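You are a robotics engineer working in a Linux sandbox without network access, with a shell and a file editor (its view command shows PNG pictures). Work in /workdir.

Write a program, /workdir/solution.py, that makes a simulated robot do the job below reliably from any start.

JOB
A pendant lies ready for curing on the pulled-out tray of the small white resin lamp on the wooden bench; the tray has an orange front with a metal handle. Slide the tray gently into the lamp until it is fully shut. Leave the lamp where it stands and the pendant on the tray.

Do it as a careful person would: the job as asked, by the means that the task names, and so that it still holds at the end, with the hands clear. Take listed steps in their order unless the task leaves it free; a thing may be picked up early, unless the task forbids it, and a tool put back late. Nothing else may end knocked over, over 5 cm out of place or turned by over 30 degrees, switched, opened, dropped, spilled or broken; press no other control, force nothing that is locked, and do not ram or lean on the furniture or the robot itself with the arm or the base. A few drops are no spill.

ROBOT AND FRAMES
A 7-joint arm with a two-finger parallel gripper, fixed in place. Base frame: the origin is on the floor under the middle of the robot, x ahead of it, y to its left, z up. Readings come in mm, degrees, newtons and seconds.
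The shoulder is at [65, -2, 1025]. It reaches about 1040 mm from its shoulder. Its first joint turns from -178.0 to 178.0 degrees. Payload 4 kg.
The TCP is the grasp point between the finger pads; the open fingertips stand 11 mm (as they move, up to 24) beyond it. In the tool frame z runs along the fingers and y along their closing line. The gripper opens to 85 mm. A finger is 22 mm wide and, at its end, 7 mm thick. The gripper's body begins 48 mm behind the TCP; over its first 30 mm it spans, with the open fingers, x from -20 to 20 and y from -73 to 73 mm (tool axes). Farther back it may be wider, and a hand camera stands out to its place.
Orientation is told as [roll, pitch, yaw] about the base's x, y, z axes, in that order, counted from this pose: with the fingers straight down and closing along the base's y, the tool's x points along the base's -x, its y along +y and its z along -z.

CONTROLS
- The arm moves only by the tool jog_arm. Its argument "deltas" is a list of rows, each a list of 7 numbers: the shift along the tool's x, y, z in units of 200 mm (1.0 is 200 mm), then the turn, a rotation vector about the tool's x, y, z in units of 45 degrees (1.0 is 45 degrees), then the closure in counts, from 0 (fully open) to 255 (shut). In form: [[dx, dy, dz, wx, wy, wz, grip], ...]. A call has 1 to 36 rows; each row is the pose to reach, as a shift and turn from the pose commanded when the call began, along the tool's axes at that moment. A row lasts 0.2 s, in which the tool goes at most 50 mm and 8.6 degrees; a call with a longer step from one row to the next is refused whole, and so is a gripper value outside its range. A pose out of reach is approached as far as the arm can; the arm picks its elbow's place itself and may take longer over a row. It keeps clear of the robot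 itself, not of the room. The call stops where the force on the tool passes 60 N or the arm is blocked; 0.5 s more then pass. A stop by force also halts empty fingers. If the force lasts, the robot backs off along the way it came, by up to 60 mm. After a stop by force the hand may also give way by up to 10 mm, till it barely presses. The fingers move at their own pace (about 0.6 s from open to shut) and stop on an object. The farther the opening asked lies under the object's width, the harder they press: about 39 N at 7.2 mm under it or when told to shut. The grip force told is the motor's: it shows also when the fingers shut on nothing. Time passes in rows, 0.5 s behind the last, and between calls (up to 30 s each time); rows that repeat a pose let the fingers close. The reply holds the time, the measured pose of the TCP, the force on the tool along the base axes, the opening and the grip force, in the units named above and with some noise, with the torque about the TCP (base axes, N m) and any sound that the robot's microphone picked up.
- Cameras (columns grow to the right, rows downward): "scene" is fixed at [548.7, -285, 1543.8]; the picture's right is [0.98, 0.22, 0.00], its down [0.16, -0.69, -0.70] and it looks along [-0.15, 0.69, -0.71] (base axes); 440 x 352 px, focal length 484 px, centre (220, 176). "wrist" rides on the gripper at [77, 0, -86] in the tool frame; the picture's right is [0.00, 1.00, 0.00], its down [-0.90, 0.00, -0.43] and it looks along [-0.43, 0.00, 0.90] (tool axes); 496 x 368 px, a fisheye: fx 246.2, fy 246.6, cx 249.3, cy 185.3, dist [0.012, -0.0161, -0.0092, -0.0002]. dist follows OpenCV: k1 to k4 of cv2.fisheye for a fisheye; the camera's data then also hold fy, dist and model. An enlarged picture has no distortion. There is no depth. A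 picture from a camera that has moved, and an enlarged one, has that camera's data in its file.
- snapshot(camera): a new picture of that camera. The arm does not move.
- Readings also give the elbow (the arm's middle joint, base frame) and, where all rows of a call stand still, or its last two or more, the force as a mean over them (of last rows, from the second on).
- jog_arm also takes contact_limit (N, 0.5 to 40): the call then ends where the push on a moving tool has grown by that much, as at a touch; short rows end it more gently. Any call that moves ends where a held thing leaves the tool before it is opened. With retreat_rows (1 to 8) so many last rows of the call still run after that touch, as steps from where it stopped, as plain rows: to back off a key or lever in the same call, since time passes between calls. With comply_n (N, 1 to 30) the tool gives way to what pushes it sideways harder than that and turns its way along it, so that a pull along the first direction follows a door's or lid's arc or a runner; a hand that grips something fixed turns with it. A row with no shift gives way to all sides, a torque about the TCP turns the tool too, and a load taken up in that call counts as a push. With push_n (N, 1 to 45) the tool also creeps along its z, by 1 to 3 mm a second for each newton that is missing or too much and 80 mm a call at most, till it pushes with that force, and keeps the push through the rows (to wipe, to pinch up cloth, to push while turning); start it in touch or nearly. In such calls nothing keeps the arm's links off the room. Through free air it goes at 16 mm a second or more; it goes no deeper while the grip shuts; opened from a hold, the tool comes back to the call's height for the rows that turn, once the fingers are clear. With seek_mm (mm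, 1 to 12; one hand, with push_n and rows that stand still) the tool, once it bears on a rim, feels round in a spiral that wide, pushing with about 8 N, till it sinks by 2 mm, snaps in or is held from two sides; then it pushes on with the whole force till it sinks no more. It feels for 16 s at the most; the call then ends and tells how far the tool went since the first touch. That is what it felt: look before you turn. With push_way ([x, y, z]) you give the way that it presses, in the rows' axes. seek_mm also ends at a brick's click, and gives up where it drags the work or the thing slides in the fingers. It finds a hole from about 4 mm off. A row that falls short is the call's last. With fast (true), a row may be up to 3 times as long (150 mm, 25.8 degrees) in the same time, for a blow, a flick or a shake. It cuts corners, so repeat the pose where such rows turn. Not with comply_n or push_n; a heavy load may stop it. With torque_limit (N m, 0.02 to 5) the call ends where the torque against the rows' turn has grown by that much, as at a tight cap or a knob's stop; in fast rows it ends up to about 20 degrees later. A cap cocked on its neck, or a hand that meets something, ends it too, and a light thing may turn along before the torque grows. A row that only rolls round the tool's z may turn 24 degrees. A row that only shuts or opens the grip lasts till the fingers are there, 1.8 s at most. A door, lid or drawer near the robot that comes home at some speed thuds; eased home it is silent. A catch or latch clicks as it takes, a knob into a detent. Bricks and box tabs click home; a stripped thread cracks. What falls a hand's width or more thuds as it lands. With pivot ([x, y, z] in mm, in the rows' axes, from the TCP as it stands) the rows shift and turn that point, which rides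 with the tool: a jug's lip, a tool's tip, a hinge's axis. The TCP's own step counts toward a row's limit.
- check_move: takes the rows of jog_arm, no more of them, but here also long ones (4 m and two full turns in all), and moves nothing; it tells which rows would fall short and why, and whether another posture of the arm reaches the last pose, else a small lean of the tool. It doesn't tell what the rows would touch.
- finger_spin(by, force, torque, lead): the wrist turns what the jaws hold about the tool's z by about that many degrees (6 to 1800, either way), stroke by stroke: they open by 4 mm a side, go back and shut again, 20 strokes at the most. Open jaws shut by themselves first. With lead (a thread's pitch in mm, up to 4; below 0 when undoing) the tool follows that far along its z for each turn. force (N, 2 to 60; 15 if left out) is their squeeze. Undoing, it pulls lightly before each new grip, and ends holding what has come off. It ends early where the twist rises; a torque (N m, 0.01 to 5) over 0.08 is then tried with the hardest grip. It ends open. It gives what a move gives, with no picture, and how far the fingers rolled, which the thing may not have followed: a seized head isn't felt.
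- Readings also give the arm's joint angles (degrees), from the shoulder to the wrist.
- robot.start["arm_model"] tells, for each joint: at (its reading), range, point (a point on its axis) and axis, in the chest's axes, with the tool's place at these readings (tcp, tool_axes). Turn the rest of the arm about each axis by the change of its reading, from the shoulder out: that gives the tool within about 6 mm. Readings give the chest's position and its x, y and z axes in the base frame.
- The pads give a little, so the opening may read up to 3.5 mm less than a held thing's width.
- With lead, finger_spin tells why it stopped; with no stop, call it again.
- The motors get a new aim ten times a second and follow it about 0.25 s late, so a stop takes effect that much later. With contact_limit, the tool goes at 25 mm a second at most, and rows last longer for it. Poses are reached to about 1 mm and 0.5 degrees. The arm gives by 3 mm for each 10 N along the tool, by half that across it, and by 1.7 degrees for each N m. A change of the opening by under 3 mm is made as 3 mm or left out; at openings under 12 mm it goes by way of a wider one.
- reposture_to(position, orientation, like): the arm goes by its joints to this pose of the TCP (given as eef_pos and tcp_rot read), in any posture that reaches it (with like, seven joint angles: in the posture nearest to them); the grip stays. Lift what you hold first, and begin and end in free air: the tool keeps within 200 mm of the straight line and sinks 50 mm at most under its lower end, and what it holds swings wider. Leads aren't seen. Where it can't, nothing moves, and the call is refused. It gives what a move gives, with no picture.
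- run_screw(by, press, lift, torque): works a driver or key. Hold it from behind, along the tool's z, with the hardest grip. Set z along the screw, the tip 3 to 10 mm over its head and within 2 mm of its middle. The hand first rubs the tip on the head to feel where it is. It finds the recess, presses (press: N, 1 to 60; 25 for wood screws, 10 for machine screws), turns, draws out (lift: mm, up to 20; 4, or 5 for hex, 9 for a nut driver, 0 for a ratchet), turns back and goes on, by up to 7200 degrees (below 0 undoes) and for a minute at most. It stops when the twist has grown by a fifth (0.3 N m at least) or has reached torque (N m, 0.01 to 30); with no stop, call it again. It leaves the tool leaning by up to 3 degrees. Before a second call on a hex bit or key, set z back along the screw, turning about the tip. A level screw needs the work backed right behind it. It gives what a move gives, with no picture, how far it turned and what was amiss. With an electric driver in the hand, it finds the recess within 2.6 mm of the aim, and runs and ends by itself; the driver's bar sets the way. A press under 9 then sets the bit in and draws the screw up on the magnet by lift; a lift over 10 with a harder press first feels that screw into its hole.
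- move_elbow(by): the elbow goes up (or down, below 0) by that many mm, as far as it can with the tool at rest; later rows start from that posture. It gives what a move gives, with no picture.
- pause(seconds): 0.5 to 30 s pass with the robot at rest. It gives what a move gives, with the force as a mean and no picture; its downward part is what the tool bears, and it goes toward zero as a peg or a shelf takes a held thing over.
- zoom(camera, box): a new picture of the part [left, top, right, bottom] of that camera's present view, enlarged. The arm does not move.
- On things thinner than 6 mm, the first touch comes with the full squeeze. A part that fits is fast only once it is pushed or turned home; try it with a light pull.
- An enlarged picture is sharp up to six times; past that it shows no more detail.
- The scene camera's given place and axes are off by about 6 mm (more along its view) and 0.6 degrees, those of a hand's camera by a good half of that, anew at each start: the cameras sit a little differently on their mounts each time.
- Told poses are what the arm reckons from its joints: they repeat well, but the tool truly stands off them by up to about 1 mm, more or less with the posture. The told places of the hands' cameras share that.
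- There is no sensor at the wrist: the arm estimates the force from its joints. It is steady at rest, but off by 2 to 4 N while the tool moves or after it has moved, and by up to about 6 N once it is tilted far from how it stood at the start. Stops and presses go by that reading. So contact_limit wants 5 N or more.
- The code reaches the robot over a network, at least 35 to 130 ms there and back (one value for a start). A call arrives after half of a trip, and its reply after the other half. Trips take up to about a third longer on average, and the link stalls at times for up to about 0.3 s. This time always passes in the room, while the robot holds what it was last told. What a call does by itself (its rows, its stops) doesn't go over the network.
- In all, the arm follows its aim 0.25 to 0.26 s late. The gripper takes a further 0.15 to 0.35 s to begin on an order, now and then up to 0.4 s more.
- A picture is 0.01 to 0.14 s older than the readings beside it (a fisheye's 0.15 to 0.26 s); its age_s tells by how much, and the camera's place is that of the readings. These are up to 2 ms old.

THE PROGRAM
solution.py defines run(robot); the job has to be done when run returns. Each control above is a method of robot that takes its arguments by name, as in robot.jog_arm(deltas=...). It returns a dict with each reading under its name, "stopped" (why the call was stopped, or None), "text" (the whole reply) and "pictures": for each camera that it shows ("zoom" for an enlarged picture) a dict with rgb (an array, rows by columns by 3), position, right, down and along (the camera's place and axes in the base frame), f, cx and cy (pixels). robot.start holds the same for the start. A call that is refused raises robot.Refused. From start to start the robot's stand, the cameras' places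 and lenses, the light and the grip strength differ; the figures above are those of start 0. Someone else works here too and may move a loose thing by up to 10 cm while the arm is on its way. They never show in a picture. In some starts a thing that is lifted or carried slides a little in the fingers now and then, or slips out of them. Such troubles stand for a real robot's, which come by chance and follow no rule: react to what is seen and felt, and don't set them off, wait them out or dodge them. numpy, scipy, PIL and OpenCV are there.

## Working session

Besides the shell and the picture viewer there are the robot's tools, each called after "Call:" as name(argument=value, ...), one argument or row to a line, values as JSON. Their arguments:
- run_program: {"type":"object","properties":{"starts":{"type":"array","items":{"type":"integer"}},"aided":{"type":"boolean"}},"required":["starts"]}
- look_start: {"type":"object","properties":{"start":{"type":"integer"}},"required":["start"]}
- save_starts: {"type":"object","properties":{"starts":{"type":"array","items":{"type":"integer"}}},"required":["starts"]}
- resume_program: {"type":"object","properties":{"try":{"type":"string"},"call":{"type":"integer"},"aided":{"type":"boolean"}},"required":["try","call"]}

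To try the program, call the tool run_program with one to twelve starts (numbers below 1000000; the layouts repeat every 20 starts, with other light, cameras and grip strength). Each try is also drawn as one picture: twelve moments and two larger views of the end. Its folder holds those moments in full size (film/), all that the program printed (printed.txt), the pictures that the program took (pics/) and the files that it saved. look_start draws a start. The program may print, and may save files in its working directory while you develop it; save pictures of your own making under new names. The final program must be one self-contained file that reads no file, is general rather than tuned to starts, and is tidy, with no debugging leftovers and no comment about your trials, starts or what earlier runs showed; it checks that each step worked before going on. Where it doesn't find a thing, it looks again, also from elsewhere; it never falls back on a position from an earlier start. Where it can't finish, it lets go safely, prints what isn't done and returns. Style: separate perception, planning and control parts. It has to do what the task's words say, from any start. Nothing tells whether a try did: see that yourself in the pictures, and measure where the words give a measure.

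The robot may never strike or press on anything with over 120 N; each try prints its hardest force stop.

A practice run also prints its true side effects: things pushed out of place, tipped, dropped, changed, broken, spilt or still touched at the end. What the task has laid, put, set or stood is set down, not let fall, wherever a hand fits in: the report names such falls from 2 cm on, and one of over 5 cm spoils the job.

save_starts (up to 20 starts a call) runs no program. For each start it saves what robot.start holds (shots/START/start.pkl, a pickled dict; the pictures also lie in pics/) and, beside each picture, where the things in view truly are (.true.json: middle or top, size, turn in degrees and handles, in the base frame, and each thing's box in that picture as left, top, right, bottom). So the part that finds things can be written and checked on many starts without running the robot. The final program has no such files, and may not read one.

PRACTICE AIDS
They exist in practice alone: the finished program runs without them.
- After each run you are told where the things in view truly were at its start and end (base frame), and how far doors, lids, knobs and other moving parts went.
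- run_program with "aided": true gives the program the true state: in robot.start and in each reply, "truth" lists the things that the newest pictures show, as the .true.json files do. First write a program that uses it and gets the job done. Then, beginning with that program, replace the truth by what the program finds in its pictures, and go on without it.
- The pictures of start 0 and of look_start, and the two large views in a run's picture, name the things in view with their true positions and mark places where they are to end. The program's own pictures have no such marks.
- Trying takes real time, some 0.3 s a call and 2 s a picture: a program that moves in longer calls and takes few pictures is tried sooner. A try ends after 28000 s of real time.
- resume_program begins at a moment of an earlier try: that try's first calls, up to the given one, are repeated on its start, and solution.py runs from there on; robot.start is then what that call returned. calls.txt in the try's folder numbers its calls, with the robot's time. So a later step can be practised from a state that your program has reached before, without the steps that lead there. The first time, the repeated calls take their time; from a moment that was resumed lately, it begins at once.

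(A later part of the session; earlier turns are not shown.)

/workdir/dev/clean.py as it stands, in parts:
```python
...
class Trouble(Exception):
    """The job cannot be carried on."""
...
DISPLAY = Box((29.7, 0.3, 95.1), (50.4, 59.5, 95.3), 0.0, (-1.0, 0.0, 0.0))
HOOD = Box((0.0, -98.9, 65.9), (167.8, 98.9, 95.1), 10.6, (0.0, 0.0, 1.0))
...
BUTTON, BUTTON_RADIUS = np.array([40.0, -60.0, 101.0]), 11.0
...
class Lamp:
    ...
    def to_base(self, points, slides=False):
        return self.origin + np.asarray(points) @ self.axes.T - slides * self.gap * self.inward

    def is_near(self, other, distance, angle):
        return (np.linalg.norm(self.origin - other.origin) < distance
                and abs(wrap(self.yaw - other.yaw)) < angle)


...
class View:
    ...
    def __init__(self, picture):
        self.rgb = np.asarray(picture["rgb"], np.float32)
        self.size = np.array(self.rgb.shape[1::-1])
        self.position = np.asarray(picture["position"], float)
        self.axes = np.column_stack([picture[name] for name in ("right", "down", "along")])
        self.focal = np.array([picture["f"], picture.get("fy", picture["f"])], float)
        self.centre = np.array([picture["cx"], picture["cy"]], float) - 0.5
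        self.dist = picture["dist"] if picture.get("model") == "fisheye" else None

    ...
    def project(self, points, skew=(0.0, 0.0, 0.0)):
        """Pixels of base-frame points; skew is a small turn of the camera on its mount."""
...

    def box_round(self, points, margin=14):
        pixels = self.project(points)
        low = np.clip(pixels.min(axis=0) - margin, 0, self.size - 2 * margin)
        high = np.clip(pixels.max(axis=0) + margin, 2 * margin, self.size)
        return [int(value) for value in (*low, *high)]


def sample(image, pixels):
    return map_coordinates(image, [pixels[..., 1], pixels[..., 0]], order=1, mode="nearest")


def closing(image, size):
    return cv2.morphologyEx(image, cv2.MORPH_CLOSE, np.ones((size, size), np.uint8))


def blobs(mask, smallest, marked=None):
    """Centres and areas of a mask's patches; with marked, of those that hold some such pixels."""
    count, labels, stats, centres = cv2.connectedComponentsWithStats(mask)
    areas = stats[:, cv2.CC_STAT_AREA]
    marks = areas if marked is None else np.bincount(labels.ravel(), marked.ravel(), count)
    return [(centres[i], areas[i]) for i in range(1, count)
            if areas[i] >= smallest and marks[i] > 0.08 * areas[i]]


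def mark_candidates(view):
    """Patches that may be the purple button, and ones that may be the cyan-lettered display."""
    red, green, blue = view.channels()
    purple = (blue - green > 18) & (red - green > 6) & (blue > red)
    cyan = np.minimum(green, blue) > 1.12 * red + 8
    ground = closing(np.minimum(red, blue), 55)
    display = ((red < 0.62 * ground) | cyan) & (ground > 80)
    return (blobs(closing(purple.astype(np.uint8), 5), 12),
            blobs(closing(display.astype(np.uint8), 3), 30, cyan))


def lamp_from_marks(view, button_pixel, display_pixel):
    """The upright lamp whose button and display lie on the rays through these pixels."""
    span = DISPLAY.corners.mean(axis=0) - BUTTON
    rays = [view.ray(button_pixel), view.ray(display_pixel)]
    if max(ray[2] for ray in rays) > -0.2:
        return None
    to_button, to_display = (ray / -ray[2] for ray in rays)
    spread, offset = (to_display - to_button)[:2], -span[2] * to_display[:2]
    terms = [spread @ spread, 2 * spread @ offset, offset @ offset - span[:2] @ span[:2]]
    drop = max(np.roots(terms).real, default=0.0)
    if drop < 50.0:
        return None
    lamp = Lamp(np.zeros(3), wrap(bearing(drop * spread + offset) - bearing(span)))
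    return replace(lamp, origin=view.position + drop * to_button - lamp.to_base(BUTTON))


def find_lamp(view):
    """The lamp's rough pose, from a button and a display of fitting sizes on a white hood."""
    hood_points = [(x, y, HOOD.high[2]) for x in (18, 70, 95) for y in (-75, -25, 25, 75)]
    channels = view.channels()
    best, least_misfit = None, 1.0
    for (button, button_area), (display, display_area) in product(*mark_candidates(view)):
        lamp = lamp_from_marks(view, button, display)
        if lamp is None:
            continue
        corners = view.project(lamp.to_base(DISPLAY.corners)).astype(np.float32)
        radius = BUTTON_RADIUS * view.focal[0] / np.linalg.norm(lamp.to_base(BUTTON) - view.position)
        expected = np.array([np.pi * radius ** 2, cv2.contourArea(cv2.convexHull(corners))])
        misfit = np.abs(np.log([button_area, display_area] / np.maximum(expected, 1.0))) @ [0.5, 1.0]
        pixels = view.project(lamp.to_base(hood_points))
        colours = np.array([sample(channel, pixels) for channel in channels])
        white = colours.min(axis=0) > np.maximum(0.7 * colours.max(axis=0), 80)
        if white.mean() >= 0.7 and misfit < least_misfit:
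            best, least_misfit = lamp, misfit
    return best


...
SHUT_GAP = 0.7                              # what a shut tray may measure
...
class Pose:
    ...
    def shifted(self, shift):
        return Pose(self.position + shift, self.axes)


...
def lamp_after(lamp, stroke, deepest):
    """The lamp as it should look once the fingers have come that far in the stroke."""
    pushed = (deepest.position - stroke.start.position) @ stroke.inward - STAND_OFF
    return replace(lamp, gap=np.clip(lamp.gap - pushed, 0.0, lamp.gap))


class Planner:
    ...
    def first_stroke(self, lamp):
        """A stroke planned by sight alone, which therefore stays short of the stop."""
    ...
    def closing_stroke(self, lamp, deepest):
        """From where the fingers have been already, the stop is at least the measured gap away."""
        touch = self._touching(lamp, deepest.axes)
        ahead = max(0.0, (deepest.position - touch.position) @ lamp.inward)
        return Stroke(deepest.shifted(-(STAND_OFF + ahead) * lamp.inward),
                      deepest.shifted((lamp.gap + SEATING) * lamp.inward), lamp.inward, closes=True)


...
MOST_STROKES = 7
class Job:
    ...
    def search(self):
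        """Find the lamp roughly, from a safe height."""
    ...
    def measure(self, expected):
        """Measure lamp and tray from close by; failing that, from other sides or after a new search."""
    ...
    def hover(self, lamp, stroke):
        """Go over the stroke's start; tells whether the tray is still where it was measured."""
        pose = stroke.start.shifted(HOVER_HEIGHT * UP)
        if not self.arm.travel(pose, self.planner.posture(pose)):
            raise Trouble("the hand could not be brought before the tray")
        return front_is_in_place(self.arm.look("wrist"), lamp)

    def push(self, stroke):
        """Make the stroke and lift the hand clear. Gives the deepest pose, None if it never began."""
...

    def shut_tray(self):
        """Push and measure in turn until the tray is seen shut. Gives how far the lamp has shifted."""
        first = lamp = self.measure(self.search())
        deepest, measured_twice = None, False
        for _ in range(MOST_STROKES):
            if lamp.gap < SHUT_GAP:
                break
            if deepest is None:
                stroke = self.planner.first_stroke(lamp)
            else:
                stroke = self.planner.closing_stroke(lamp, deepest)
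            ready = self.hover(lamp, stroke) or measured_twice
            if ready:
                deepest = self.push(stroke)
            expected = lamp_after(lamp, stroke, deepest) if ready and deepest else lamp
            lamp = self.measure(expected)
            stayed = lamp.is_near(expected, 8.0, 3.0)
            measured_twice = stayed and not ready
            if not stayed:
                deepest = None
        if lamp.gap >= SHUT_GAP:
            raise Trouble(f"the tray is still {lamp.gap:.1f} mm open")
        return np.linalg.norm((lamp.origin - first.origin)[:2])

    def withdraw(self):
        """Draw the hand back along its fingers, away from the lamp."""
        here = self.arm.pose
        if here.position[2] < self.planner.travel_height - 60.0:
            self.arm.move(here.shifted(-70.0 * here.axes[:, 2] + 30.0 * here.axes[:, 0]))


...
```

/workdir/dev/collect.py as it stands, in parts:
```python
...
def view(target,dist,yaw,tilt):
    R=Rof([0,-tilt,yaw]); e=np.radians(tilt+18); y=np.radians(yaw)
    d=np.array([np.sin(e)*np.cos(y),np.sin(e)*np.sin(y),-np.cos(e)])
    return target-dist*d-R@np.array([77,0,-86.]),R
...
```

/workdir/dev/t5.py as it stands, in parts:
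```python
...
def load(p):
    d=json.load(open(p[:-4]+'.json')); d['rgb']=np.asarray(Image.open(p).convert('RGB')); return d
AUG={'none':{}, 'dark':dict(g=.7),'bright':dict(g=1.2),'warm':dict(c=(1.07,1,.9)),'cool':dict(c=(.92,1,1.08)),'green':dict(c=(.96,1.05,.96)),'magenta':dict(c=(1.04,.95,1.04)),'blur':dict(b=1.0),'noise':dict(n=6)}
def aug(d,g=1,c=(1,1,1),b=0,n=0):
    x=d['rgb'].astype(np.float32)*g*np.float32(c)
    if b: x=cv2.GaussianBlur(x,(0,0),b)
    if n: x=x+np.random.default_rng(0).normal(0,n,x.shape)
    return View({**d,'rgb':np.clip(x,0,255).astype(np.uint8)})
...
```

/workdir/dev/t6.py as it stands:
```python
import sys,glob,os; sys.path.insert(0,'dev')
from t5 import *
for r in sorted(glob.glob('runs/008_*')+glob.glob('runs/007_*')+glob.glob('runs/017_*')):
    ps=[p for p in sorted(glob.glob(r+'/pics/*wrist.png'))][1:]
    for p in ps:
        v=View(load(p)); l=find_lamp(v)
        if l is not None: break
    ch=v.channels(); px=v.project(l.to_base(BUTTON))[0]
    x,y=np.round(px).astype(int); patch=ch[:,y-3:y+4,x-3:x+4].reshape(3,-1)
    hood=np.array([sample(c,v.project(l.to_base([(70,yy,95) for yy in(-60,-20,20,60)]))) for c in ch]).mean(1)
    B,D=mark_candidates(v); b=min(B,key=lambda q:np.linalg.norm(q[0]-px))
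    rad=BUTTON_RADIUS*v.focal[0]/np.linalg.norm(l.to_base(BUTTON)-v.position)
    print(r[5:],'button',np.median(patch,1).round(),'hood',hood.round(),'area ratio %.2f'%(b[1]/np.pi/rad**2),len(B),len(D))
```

```bash
cd /workdir && python3 - <<'EOF'
p='dev/clean.py'; s=open(p).read()
old=s[s.index('def mark_candidates(view):'):s.index('def lamp_from_marks(')]
new='''def is_white(colours):
    return colours.min(axis=0) > np.maximum(0.65 * colours.max(axis=0), 80)


def mark_candidates(view):
    """Patches that, against the white round them, may be the purple button or the cyan display."""
    channels = view.channels()
    ground = np.array([closing(channel, 55) for channel in channels])
    red, green, blue = channels / (ground + 1.0)
    purple = (blue - green > 0.07) & (red - green > 0.025) & (blue > 0.92 * red)
    cyan = np.minimum(green, blue) > 1.12 * red + 0.03
    button, display = (np.uint8(mask & is_white(ground)) for mask in (purple, cyan | (red < 0.62)))
    return blobs(closing(button, 5), 12), blobs(closing(display, 3), 30, cyan)


'''
s=s.replace(old,new)
s=s.replace('''        white = colours.min(axis=0) > np.maximum(0.7 * colours.max(axis=0), 80)
        if white.mean() >= 0.7 and misfit < least_misfit:''','''        if is_white(colours).mean() >= 0.7 and misfit < least_misfit:''')
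open(p,'w').write(s)
EOF
cp dev/clean.py solution.py; python3 dev/t6.py | cut -c1-12,60-; OMP_NUM_THREADS=1 python3 dev/t5.py; python3 dev/t3.py
```

```text
007_start14 rea ratio 1.01 5 10
007_start19 rea ratio 0.99 5 7
007_start5 bea ratio 0.88 5 13
007_start7 bea ratio 0.92 5 13
008_start26 rea ratio 0.93 4 11
008_start29 rea ratio 0.89 4 12
008_start31 rea ratio 1.09 3 8
008_start33 rea ratio 0.97 4 13
008_start37 rea ratio 0.96 5 9
008_start38 rea ratio 0.97 4 8
008_start40 rea ratio 1.00 3 9
008_start41 rea ratio 1.08 4 14
008_start42 rea ratio 1.02 2 12
008_start43 rea ratio 1.01 5 7
017_start11 rea ratio 0.91 3 15
017_start13 rea ratio 1.02 4 6
017_start17 rea ratio 0.98 5 8
017_start18 rea ratio 0.96 4 11
017_start3 bea ratio 1.09 4 7
017_start6 bea ratio 0.94 3 11
017_start9 bea ratio 0.96 5 10
none 56 max|d| 0.00 pendant 14 []
dark 56 max|d| 0.19 pendant 14 []
bright 56 max|d| 0.07 pendant 14 []
warm 56 max|d| 0.11 pendant 14 []
cool 56 max|d| 0.08 pendant 14 []
green 56 max|d| 0.08 pendant 14 []
magenta 56 max|d| 0.19 pendant 14 []
blur 56 max|d| 0.20 pendant 14 []
noise 56 max|d| 0.29 pendant 14 []
0 ['-3,-3,-6/0', None]; 1 ['-1,2,7/0', '18,3,-13/1']; 2 ['9,6,26/1', None]; 3 ['6,-2,2/0', None]; 4 ['-5,3,6/0', None]; 5 ['-12,-5,-8/1', None]; 6 ['4,-5,-1/-1', None]; 7 ['10,16,10/-1', '-23,-352,-292/-109']; 8 ['-5,-7,-13/1', '8,0,-4/1']; 9 ['14,6,8/0', None]; 10 ['3,6,17/0', None]; 11 ['-3,2,9/1', '20,-6,-10/-4']; 12 ['4,3,4/0', '3,2,-1/1']; 13 ['4,11,6/0', None]; 14 [None, None]; 15 [None, None]; 16 ['-5,11,2/1', '6,-5,-4/0']; 17 ['3,3,3/0', None]; 18 ['10,4,10/-1', None]; 19 [None, '7,-7,-3/1']; 
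start0/ 5,-1,-1/1 3,0,1/1 ('1,4,0/0', -0.25, '1.00 1.00 0.95', 1) ('3,3,-2/0', 1.57, '0.98 0.88 0.87', 1) ('0,3,-1/0', -0.04, '1.00 0.90 0.80', 0) ('0,3,-1/0', -0.14, '1.00 0.93 0.93', 0) 0.3
start1/ 5,-3,-7/0 -2,-1,-1/1 ('0,0,2/0', -0.24, '1.00 1.00 0.95', 1) ('-2,-2,3/-1', -0.66, '1.00 0.79 0.89', 1) ('0,0,0/-1', 0.11, '1.00 0.90 0.80', 0) ('0,1,0/0', 0.16, '1.00 0.92 0.95', 0) 0.4
start10 15,-1,-11/2 7,0,-1/2 ('8,0,0/1', -0.3, '1.00 1.00 0.95', 1) ('7,4,0/0', -0.4, '1.00 0.76 0.93', 1) ('8,0,-4/1', -0.03, '1.00 0.87 0.80', 0) ('7,-1,-3/0', 0.03, '1.00 0.90 0.95', 0) 0.3
start12 -5,2,2/1 -4,4,5/2 ('-4,7,5/0', -0.3, '1.00 1.00 0.95', 1) ('-6,2,2/0', 0.52, '1.00 0.68 0.93', 1) ('-4,4,3/0', 0.06, '1.00 0.93 0.81', 0) ('-4,5,3/0', 0.0, '1.00 0.95 0.95', 0) 0.4
start15 5,-4,-7/1 -2,-4,0/2 ('-1,-1,3/0', -0.23, '1.00 1.00 0.95', 1) ('-1,-2,3/0', -0.57, '1.00 0.76 0.90', 1) ('0,-2,1/0', 0.05, '1.00 0.93 0.79', 0) ('0,-1,1/0', -0.01, '1.00 0.96 0.95', 0) 0.4
start16 5,-7,-7/0 -1,-2,1/1 ('-1,-2,0/0', -0.16, '1.00 1.00 0.95', 1) ('-2,-4,0/0', -0.59, '1.00 0.76 0.90', 1) ('-1,-2,-2/-1', -0.0, '1.00 0.88 0.80', 0) ('-1,-3,-2/-1', -0.14, '1.00 0.79 0.95', 0) 0.4
start3/ 6,-7,-5/1 3,-4,0/1 ('4,-4,0/0', -0.23, '1.00 1.00 0.95', 1) ('8,-2,-1/0', 1.51, '1.00 0.82 0.88', 1) ('4,-3,-2/0', -0.03, '1.00 0.79 0.80', 0) ('4,-5,-1/0', -0.12, '1.00 0.76 0.95', 0) 0.3
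start4/ 6,-5,-5/0 -1,-2,2/0 ('-1,-2,2/0', -0.21, '1.00 1.00 0.95', 1) ('-1,-3,4/0', -0.7, '1.00 0.79 0.86', 1) ('0,-3,-1/0', -0.01, '1.00 0.95 0.81', 0) ('0,-3,-1/0', -0.1, '1.00 0.98 0.95', 0) 0.3
start7/ 6,1,-6/1 0,2,-1/1 ('1,2,-1/1', -0.24, '1.00 1.00 0.95', 1) ('1,2,0/1', -0.66, '1.00 0.76 0.89', 1) ('0,-1,-4/0', 0.14, '1.00 0.88 0.80', 0) ('1,0,-4/0', 0.23, '1.00 0.90 0.95', 0) 0.3
start8/ 0,0,-3/1 -4,3,3/2 ('-3,4,4/0', -0.31, '1.00 1.00 0.95', 1) ('-4,2,1/0', 1.03, '1.00 0.68 0.92', 1) ('-3,4,2/-1', -0.05, '1.00 0.91 0.81', 0) ('-2,4,2/-1', -0.13, '1.00 0.82 0.95', 0) 0.3
```

```bash
cd /workdir && cat > dev/t7.py <<'EOF'
import sys,glob,os,pickle; sys.path.insert(0,'dev')
from t5 import *
import clean
LO=[np.array(x) for x in ((630.7,105.3,880),(666,140.5,880),(701.5,175.5,880))]
def cands(view):
    hood_points = [(x, y, HOOD.high[2]) for x in (18, 70, 95) for y in (-75, -25, 25, 75)]
    channels = view.channels(); out=[]
    for (button, ba), (display, da) in product(*mark_candidates(view)):
        lamp = lamp_from_marks(view, button, display)
        if lamp is None: continue
        corners = view.project(lamp.to_base(DISPLAY.corners)).astype(np.float32)
        radius = BUTTON_RADIUS * view.focal[0] / np.linalg.norm(lamp.to_base(BUTTON) - view.position)
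        expected = np.array([np.pi * radius ** 2, cv2.contourArea(cv2.convexHull(corners))])
        lg=np.log([ba, da] / np.maximum(expected, 1.0)); misfit = np.abs(lg) @ [0.5, 1.0]
        pixels = view.project(lamp.to_base(hood_points))
        colours = np.array([sample(channel, pixels) for channel in channels])
        w=is_white(colours).mean()
        true=min(np.linalg.norm(lamp.origin-o) for o in LO)<50 and abs(lamp.yaw+45)<10
        dim=np.median(colours.min(0))/np.percentile(view.rgb.min(2),99)
        if (w>=.7 and misfit<1.3) or true: out.append((true,round(misfit,2),lg.round(2).tolist(),round(w,2),round(float(dim),2),button.round().tolist(),display.round().tolist(),int(ba),int(da)))
    return out
def job(p):
    d=load(p); return [(p,k,*c) for k,a in AUG.items() if k in('none','warm','magenta','noise') for c in cands(aug(d,**a))]
if __name__=='__main__':
    P=sorted(glob.glob('shots/*/pics/*.png'))+[p for r in sorted(glob.glob('runs/008_*')+glob.glob('runs/007_*')+glob.glob('runs/017_*')) for p in sorted(glob.glob(r+'/pics/*.png'))[2:] if 'zoom' not in p]
    R=sum(Pool(2).map(job,P),[]); pickle.dump(R,open('dev/cands.pkl','wb'))
    T=[r for r in R if r[2]]; F=[r for r in R if not r[2]]
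    print(len(P),len(T),len(F))
    for cam in('scene','wrist'):
        t=[r for r in T if cam in r[0] and r[3]<1 and r[5]>=.7]
        print(cam,len(t),'misfit pct',np.percentile([r[3] for r in t],[50,90,99,100]),'white',np.percentile([r[5] for r in t],[0,1,10]),'dim',np.percentile([r[6] for r in t],[0,1,10]))
    for r in F[:40]: print(r[0][-32:],*r[1:2],*r[3:])
EOF
OMP_NUM_THREADS=1 python3 dev/t7.py
```

```text
205 628 173
scene 156 misfit pct [0.1  0.17 0.31 0.31] white [0.83 0.83 1.  ] dim [0.87   0.8855 0.94  ]
wrist 472 misfit pct [0.08   0.3    0.4974 0.67  ] white [0.75 0.92 0.92] dim [0.9  0.92 0.97]
shots/0/pics/000_scene.png none 1.15 [0.21, -1.05] 0.75 0.88 [324.0, 326.0] [252.0, 305.0] 281 245
shots/10/pics/000_scene.png noise 0.66 [1.25, -0.03] 0.83 0.65 [73.0, 282.0] [22.0, 257.0] 768 532
shots/10/pics/000_scene.png noise 1.17 [-2.3, -0.02] 0.75 0.56 [91.0, 251.0] [22.0, 257.0] 20 532
shots/10/pics/000_scene.png noise 0.92 [-0.11, 0.86] 0.75 0.83 [58.0, 268.0] [22.0, 257.0] 75 532
shots/11/pics/000_wrist.png magenta 1.09 [-1.45, 0.36] 0.92 0.51 [168.0, 265.0] [232.0, 176.0] 135 4129
shots/11/pics/000_wrist.png noise 1.29 [-1.83, -0.37] 0.75 0.59 [107.0, 7.0] [232.0, 176.0] 298 4167
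shots/13/pics/000_scene.png noise 1.24 [-0.92, 0.78] 0.83 0.92 [82.0, 240.0] [39.0, 255.0] 31 542
shots/16/pics/000_wrist.png warm 0.52 [0.33, -0.36] 1.0 1.0 [269.0, 251.0] [242.0, 305.0] 655 398
shots/16/pics/000_wrist.png magenta 0.54 [-0.93, -0.07] 0.92 1.0 [239.0, 258.0] [242.0, 305.0] 135 400
shots/16/pics/000_wrist.png noise 0.53 [-0.94, 0.06] 1.0 0.99 [241.0, 261.0] [242.0, 305.0] 115 404
shots/18/pics/000_wrist.png noise 0.98 [-1.78, 0.1] 0.75 0.47 [104.0, 5.0] [218.0, 195.0] 359 6790
shots/18/pics/000_wrist.png noise 0.15 [-0.15, 0.07] 0.75 0.47 [471.0, 168.0] [456.0, 178.0] 18 53
shots/19/pics/000_wrist.png magenta 0.87 [-0.57, 0.59] 0.75 0.47 [263.0, 240.0] [235.0, 163.0] 182 2356
shots/19/pics/000_wrist.png magenta 1.24 [0.18, -1.15] 0.83 0.47 [263.0, 240.0] [287.0, 190.0] 182 168
shots/19/pics/000_wrist.png magenta 0.91 [1.03, -0.39] 0.75 0.53 [263.0, 240.0] [287.0, 212.0] 182 134
shots/19/pics/000_wrist.png magenta 1.2 [0.3, 1.05] 0.75 0.44 [312.0, 249.0] [301.0, 231.0] 41 253
shots/19/pics/000_wrist.png magenta 0.3 [-0.19, -0.21] 0.75 0.49 [233.0, 273.0] [235.0, 163.0] 481 2356
shots/19/pics/000_wrist.png noise 1.17 [-0.51, -0.92] 0.83 0.46 [254.0, 233.0] [287.0, 190.0] 86 193
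shots/19/pics/000_wrist.png noise 1.08 [-0.43, 0.86] 0.75 0.45 [277.0, 249.0] [301.0, 232.0] 26 262
shots/19/pics/000_wrist.png noise 1.27 [0.33, 1.11] 0.75 0.41 [312.0, 249.0] [301.0, 232.0] 41 262
shots/19/pics/000_wrist.png noise 0.88 [-1.34, -0.21] 0.83 0.46 [237.0, 278.0] [239.0, 166.0] 158 2524
shots/3/pics/000_scene.png magenta 1.28 [-1.11, 0.73] 0.75 0.53 [208.0, 210.0] [126.0, 316.0] 318 8306
shots/4/pics/000_scene.png none 1.19 [-2.3, 0.04] 0.75 0.58 [382.0, 20.0] [377.0, 102.0] 95 3290
shots/4/pics/000_scene.png none 0.82 [-0.33, 0.65] 0.75 0.5 [306.0, 39.0] [377.0, 102.0] 465 3290
shots/4/pics/000_scene.png magenta 1.19 [-2.29, 0.05] 0.75 0.61 [382.0, 20.0] [377.0, 102.0] 95 3291
shots/4/pics/000_scene.png magenta 0.82 [-0.33, 0.65] 0.75 0.53 [306.0, 39.0] [377.0, 102.0] 463 3291
shots/4/pics/000_scene.png noise 1.18 [-2.05, 0.15] 0.75 0.58 [383.0, 21.0] [379.0, 99.0] 115 3391
shots/4/pics/000_scene.png noise 0.93 [-0.03, 0.91] 0.75 0.52 [311.0, 43.0] [379.0, 99.0] 523 3391
shots/4/pics/000_scene.png noise 1.2 [-1.94, 0.23] 0.75 0.55 [21.0, 85.0] [226.0, 39.0] 397 3168
shots/4/pics/000_scene.png noise 0.7 [-0.37, 0.52] 0.83 0.89 [94.0, 259.0] [56.0, 243.0] 82 464
shots/4/pics/000_scene.png noise 0.4 [-0.7, -0.05] 0.75 0.37 [168.0, 286.0] [195.0, 316.0] 43 265
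shots/4/pics/000_wrist.png warm 0.59 [0.72, -0.23] 0.83 0.55 [126.0, 176.0] [95.0, 190.0] 221 167
shots/7/pics/000_scene.png noise 0.98 [-0.76, -0.6] 0.75 0.7 [284.0, 301.0] [175.0, 307.0] 243 828
shots/7/pics/000_wrist.png none 0.74 [-1.18, -0.15] 0.92 0.54 [274.0, 184.0] [237.0, 199.0] 25 185
shots/7/pics/000_wrist.png magenta 0.61 [-0.73, -0.24] 0.92 0.59 [275.0, 183.0] [237.0, 199.0] 43 182
shots/7/pics/000_wrist.png noise 0.34 [-0.46, -0.11] 0.92 0.57 [274.0, 183.0] [240.0, 200.0] 47 175
shots/8/pics/000_scene.png warm 1.16 [-0.89, -0.71] 0.92 0.93 [85.0, 215.0] [115.0, 169.0] 119 247
shots/8/pics/000_scene.png magenta 1.13 [-0.91, -0.67] 1.0 0.89 [84.0, 214.0] [115.0, 169.0] 112 248
shots/8/pics/000_scene.png magenta 0.98 [-1.93, -0.02] 0.83 0.42 [84.0, 214.0] [170.0, 300.0] 112 3042
shots/9/pics/000_scene.png noise 1.23 [-1.95, -0.25] 0.75 0.83 [140.0, 273.0] [61.0, 318.0] 44 849
```

View /workdir/shots/7/pics/000_wrist.png

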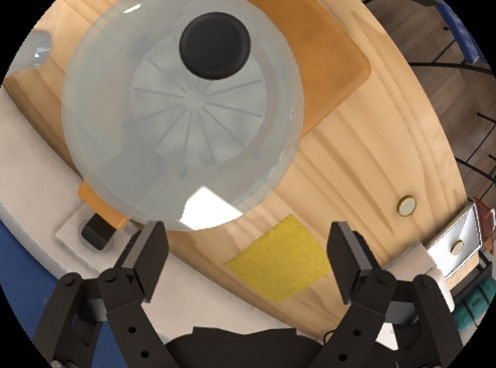

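```bash
cd /workdir && python3 - <<'EOF'
p='dev/clean.py'; s=open(p).read()
old=s[s.index('def blobs(mask'):s.index('def lamp_from_marks(')]
new='''def blobs(mask, marked, smallest):
    """Centres and areas of those patches of a mask that hold some marked pixels."""
    count, labels, stats, centres = cv2.connectedComponentsWithStats(closing(np.uint8(mask), 3))
    areas = stats[:, cv2.CC_STAT_AREA]
    marks = np.bincount(labels.ravel(), marked.ravel(), count)
    return [(centres[i], areas[i]) for i in range(1, count)
            if areas[i] >= smallest and marks[i] > 0.08 * areas[i]]


def mark_candidates(view):
    """Patches that, against the white round them, may be the purple button or the cyan display."""
    channels = view.channels()
    ground = np.array([closing(channel, 55) for channel in channels])
    on_white = view.is_white(ground)
    red, green, blue = channels / (ground + 1.0)
    purple = np.minimum(blue - green, 2.5 * (red - green)) * (blue > 0.92 * red)
    cyan = np.minimum(green, blue) > 1.12 * red + 0.03
    return (blobs(on_white & (purple > 0.07), purple > 0.13, 12),
            blobs(on_white & (cyan | (red < 0.62)), cyan, 30))


'''
s=s.replace(old,new)
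s=s.replace("if is_white(colours).mean() >= 0.7 and","if view.is_white(colours).mean() >= 0.7 and")
s=s.replace("best, least_misfit = None, 1.0","best, least_misfit = None, 0.8")
s=s.replace('''        self.size = np.array(self.rgb.shape[1::-1])
''','''        self.size = np.array(self.rgb.shape[1::-1])
        self.brightest = np.percentile(self.rgb.min(axis=2), 99)
''')
s=s.replace('''    def box_round(self''','''    def is_white(self, colours):
        return colours.min(axis=0) > 0.65 * np.maximum(colours.max(axis=0), self.brightest)

    def box_round(self''')
open(p,'w').write(s)
EOF
sed -i 's/w=is_white(colours)/w=view.is_white(colours)/; s/misfit<1.3/misfit<0.9/' dev/t7.py; cp dev/clean.py solution.py; OMP_NUM_THREADS=1 python3 dev/t7.py; python3 dev/t3.py | head -1;  OMP_NUM_THREADS=1 python3 dev/t5.py
```

```text
205 628 1
scene 156 misfit pct [0.09 0.17 0.31 0.32] white [0.83 0.83 1.  ] dim [0.87   0.8855 0.94  ]
wrist 472 misfit pct [0.09   0.3    0.4974 0.67  ] white [0.75 0.75 0.92] dim [0.9  0.92 0.97]
s/008_start43/pics/003_scene.png noise 0.89 [0.64, -0.57] 0.92 0.96 [114.0, 303.0] [154.0, 345.0] 299 339
0 ['-3,-3,-6/0', None]; 1 ['-1,2,7/0', '18,3,-13/1']; 2 ['9,6,26/1', None]; 3 ['6,-2,2/0', None]; 4 ['-4,1,5/0', None]; 5 ['-13,-5,-9/1', None]; 6 ['4,-5,-1/-1', None]; 7 ['9,15,8/-1', None]; 8 ['-5,-7,-13/1', '8,0,-4/1']; 9 ['14,5,6/0', None]; 10 ['3,5,16/0', None]; 11 ['-2,2,8/1', '22,-7,-12/-4']; 12 ['4,2,4/0', '3,2,-1/1']; 13 ['4,11,6/0', None]; 14 [None, None]; 15 [None, None]; 16 ['-5,11,2/1', '6,-5,-4/0']; 17 ['3,3,3/0', None]; 18 ['10,4,10/-1', None]; 19 [None, '7,-7,-3/1']; 
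none 56 max|d| 0.00 pendant 14 []
dark 56 max|d| 0.19 pendant 14 []
bright 56 max|d| 0.07 pendant 14 []
warm 56 max|d| 0.14 pendant 14 []
cool 56 max|d| 0.08 pendant 14 []
green 56 max|d| 0.08 pendant 14 []
magenta 56 max|d| 0.20 pendant 14 []
blur 56 max|d| 0.20 pendant 14 []
noise 56 max|d| 0.29 pendant 14 []
```

```bash
cd /workdir && python3 - <<'EOF'
p='dev/clean.py'; s=open(p).read()
old=s[s.index('    def shut_tray(self):'):s.index('    def withdraw(self):')]
new='''    def shut_tray(self):
        """Push and measure in turn until the tray is seen shut. Gives how far the lamp has shifted."""
        first = lamp = self.measure(self.search())
        deepest, confirmed = None, False
        for _ in range(MOST_STROKES):
            if lamp.gap < SHUT_GAP:
                break
            if deepest is None:
                stroke = self.planner.first_stroke(lamp)
            else:
                stroke = self.planner.closing_stroke(lamp, deepest)
            # A doubt raised on the way is settled by measuring again before the hand goes down.
            ready = self.hover(lamp, stroke) or confirmed
            if ready:
                deepest = self.push(stroke)
            expected = lamp_after(lamp, stroke, deepest) if ready and deepest else lamp
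            lamp = self.measure(expected)
            stayed = lamp.is_near(expected, 8.0, 3.0)
            confirmed = stayed and not ready
            if not stayed:
                deepest = None
        if lamp.gap >= SHUT_GAP:
            raise Trouble(f"the tray is still {lamp.gap:.1f} mm open")
        return np.linalg.norm((lamp.origin - first.origin)[:2])

'''
s=s.replace(old,new)
open(p,'w').write(s)
EOF
cp dev/clean.py solution.py; python3 -m pyflakes solution.py 2>&1 | head; awk 'length>105' solution.py; grep -n -i -E "open\(|truth|debug|start [0-9]|trial" solution.py; sed -n '/^MOST_STROKES/,$p' solution.py
```

```text
python3.13: No module named pyflakes
        contrasts.append(np.mean((sample(orange, inside) - sample(orange, outside)) * view.shows(inside)))
        return 300.0 < np.linalg.norm(self._wrist(pose)) < self.span and abs(self.posture(pose)[6]) < 165.0
297:               key=lambda trial: sum(front_contrast(view, orange, trial, 2.5)))
MOST_STROKES = 7


class Job:
    def __init__(self, robot):
        self.arm = Arm(robot)
        self.planner = Planner(robot.start)
        self.pendant_seen = False

    def search(self):
        """Find the lamp roughly, from a safe height."""
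        self.arm.rise_to(self.planner.travel_height)
        hint = find_lamp(self.arm.look("scene"))
        for pose in self.planner.survey_poses(hint):
            if self.arm.reposture(pose, self.planner.posture(pose)):
                lamp = find_lamp(self.arm.look("wrist")) or find_lamp(self.arm.look("scene"))
                if lamp is not None:
                    return lamp
        raise Trouble("the lamp was not found")

    def measure_from_here(self):
        """The lamp as the hand camera sees it now: roughly and exactly, either may be None."""
        wide = self.arm.look("wrist")
        rough = find_lamp(wide)
        if rough is None:
            return None, None
        corners = np.vstack([rough.to_base(box.corners, box.slides) for box in (HOOD, FRONT)])
        close = self.arm.zoom("wrist", wide.box_round(corners))
        lamp = measure_lamp(close, rough)
        if lamp is not None and not self.pendant_seen:
            self.pendant_seen = pendant_is_on_tray(close, lamp)
        return rough, lamp

    def measure(self, expected):
        """Measure lamp and tray from close by; failing that, from other sides or after a new search."""
        for attempt in range(6):
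            poses = self.planner.view_poses(expected)
            if not poses:
                raise Trouble("the lamp is out of reach")
            pose = poses[attempt % len(poses)]
            arrived = self.arm.travel(pose, self.planner.posture(pose))
            rough, lamp = self.measure_from_here() if arrived else (None, None)
            if lamp is not None:
                return lamp
            expected = rough or self.search()
        raise Trouble("the tray could not be made out")

    def hover(self, lamp, stroke):
        """Go over the stroke's start; tells whether the tray is still where it was measured."""
        pose = stroke.start.shifted(HOVER_HEIGHT * UP)
        if not self.arm.travel(pose, self.planner.posture(pose)):
            raise Trouble("the hand could not be brought before the tray")
        return front_is_in_place(self.arm.look("wrist"), lamp)

    def push(self, stroke):
        """Make the stroke and lift the hand clear. Gives the deepest pose, None if it never began."""
        arm, deepest = self.arm, None
        if arm.set_grip(SHUT) and arm.move(stroke.start, NEAR_SPEED, TOUCH_FORCE):
            if not stroke.closes:
                arm.move(stroke.end, PUSH_SPEED, PUSH_FORCE)
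            elif arm.move(stroke.end.shifted(-CREEP_LENGTH * stroke.inward), PUSH_SPEED, PUSH_FORCE):
                arm.move(stroke.end, CREEP_SPEED, TOUCH_FORCE)
            deepest = Pose(arm.pose.position, stroke.end.axes)
            arm.move(deepest.shifted(-STAND_OFF * stroke.inward), NEAR_SPEED)
        if not (arm.rise_to(stroke.start.position[2] + HOVER_HEIGHT) and arm.set_grip(OPEN)):
            raise Trouble("the hand could not be lifted clear of the tray")
        return deepest

    def shut_tray(self):
        """Push and measure in turn until the tray is seen shut. Gives how far the lamp has shifted."""
        first = lamp = self.measure(self.search())
        deepest, confirmed = None, False
        for _ in range(MOST_STROKES):
            if lamp.gap < SHUT_GAP:
                break
            if deepest is None:
                stroke = self.planner.first_stroke(lamp)
            else:
                stroke = self.planner.closing_stroke(lamp, deepest)
            # A doubt raised on the way is settled by measuring again before the hand goes down.
            ready = self.hover(lamp, stroke) or confirmed
            if ready:
                deepest = self.push(stroke)
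            expected = lamp_after(lamp, stroke, deepest) if ready and deepest else lamp
            lamp = self.measure(expected)
            stayed = lamp.is_near(expected, 8.0, 3.0)
            confirmed = stayed and not ready
            if not stayed:
                deepest = None
        if lamp.gap >= SHUT_GAP:
            raise Trouble(f"the tray is still {lamp.gap:.1f} mm open")
        return np.linalg.norm((lamp.origin - first.origin)[:2])

    def withdraw(self):
        """Draw the hand back along its fingers, away from the lamp."""
        here = self.arm.pose
        if here.position[2] < self.planner.travel_height - 60.0:
            self.arm.move(here.shifted(-70.0 * here.axes[:, 2] + 30.0 * here.axes[:, 0]))


def run(robot):
    job = Job(robot)
    try:
        shift = job.shut_tray()
        print(f"The tray is shut; the lamp is seen within {np.ceil(shift):.0f} mm of where it stood.")
        if not job.pendant_seen:
            print("Not confirmed: the pendant was not made out on the tray.")
    except (Trouble, robot.Refused) as trouble:
        print(f"Not done: the tray is not known to be shut ({trouble}).")
    job.withdraw()
```

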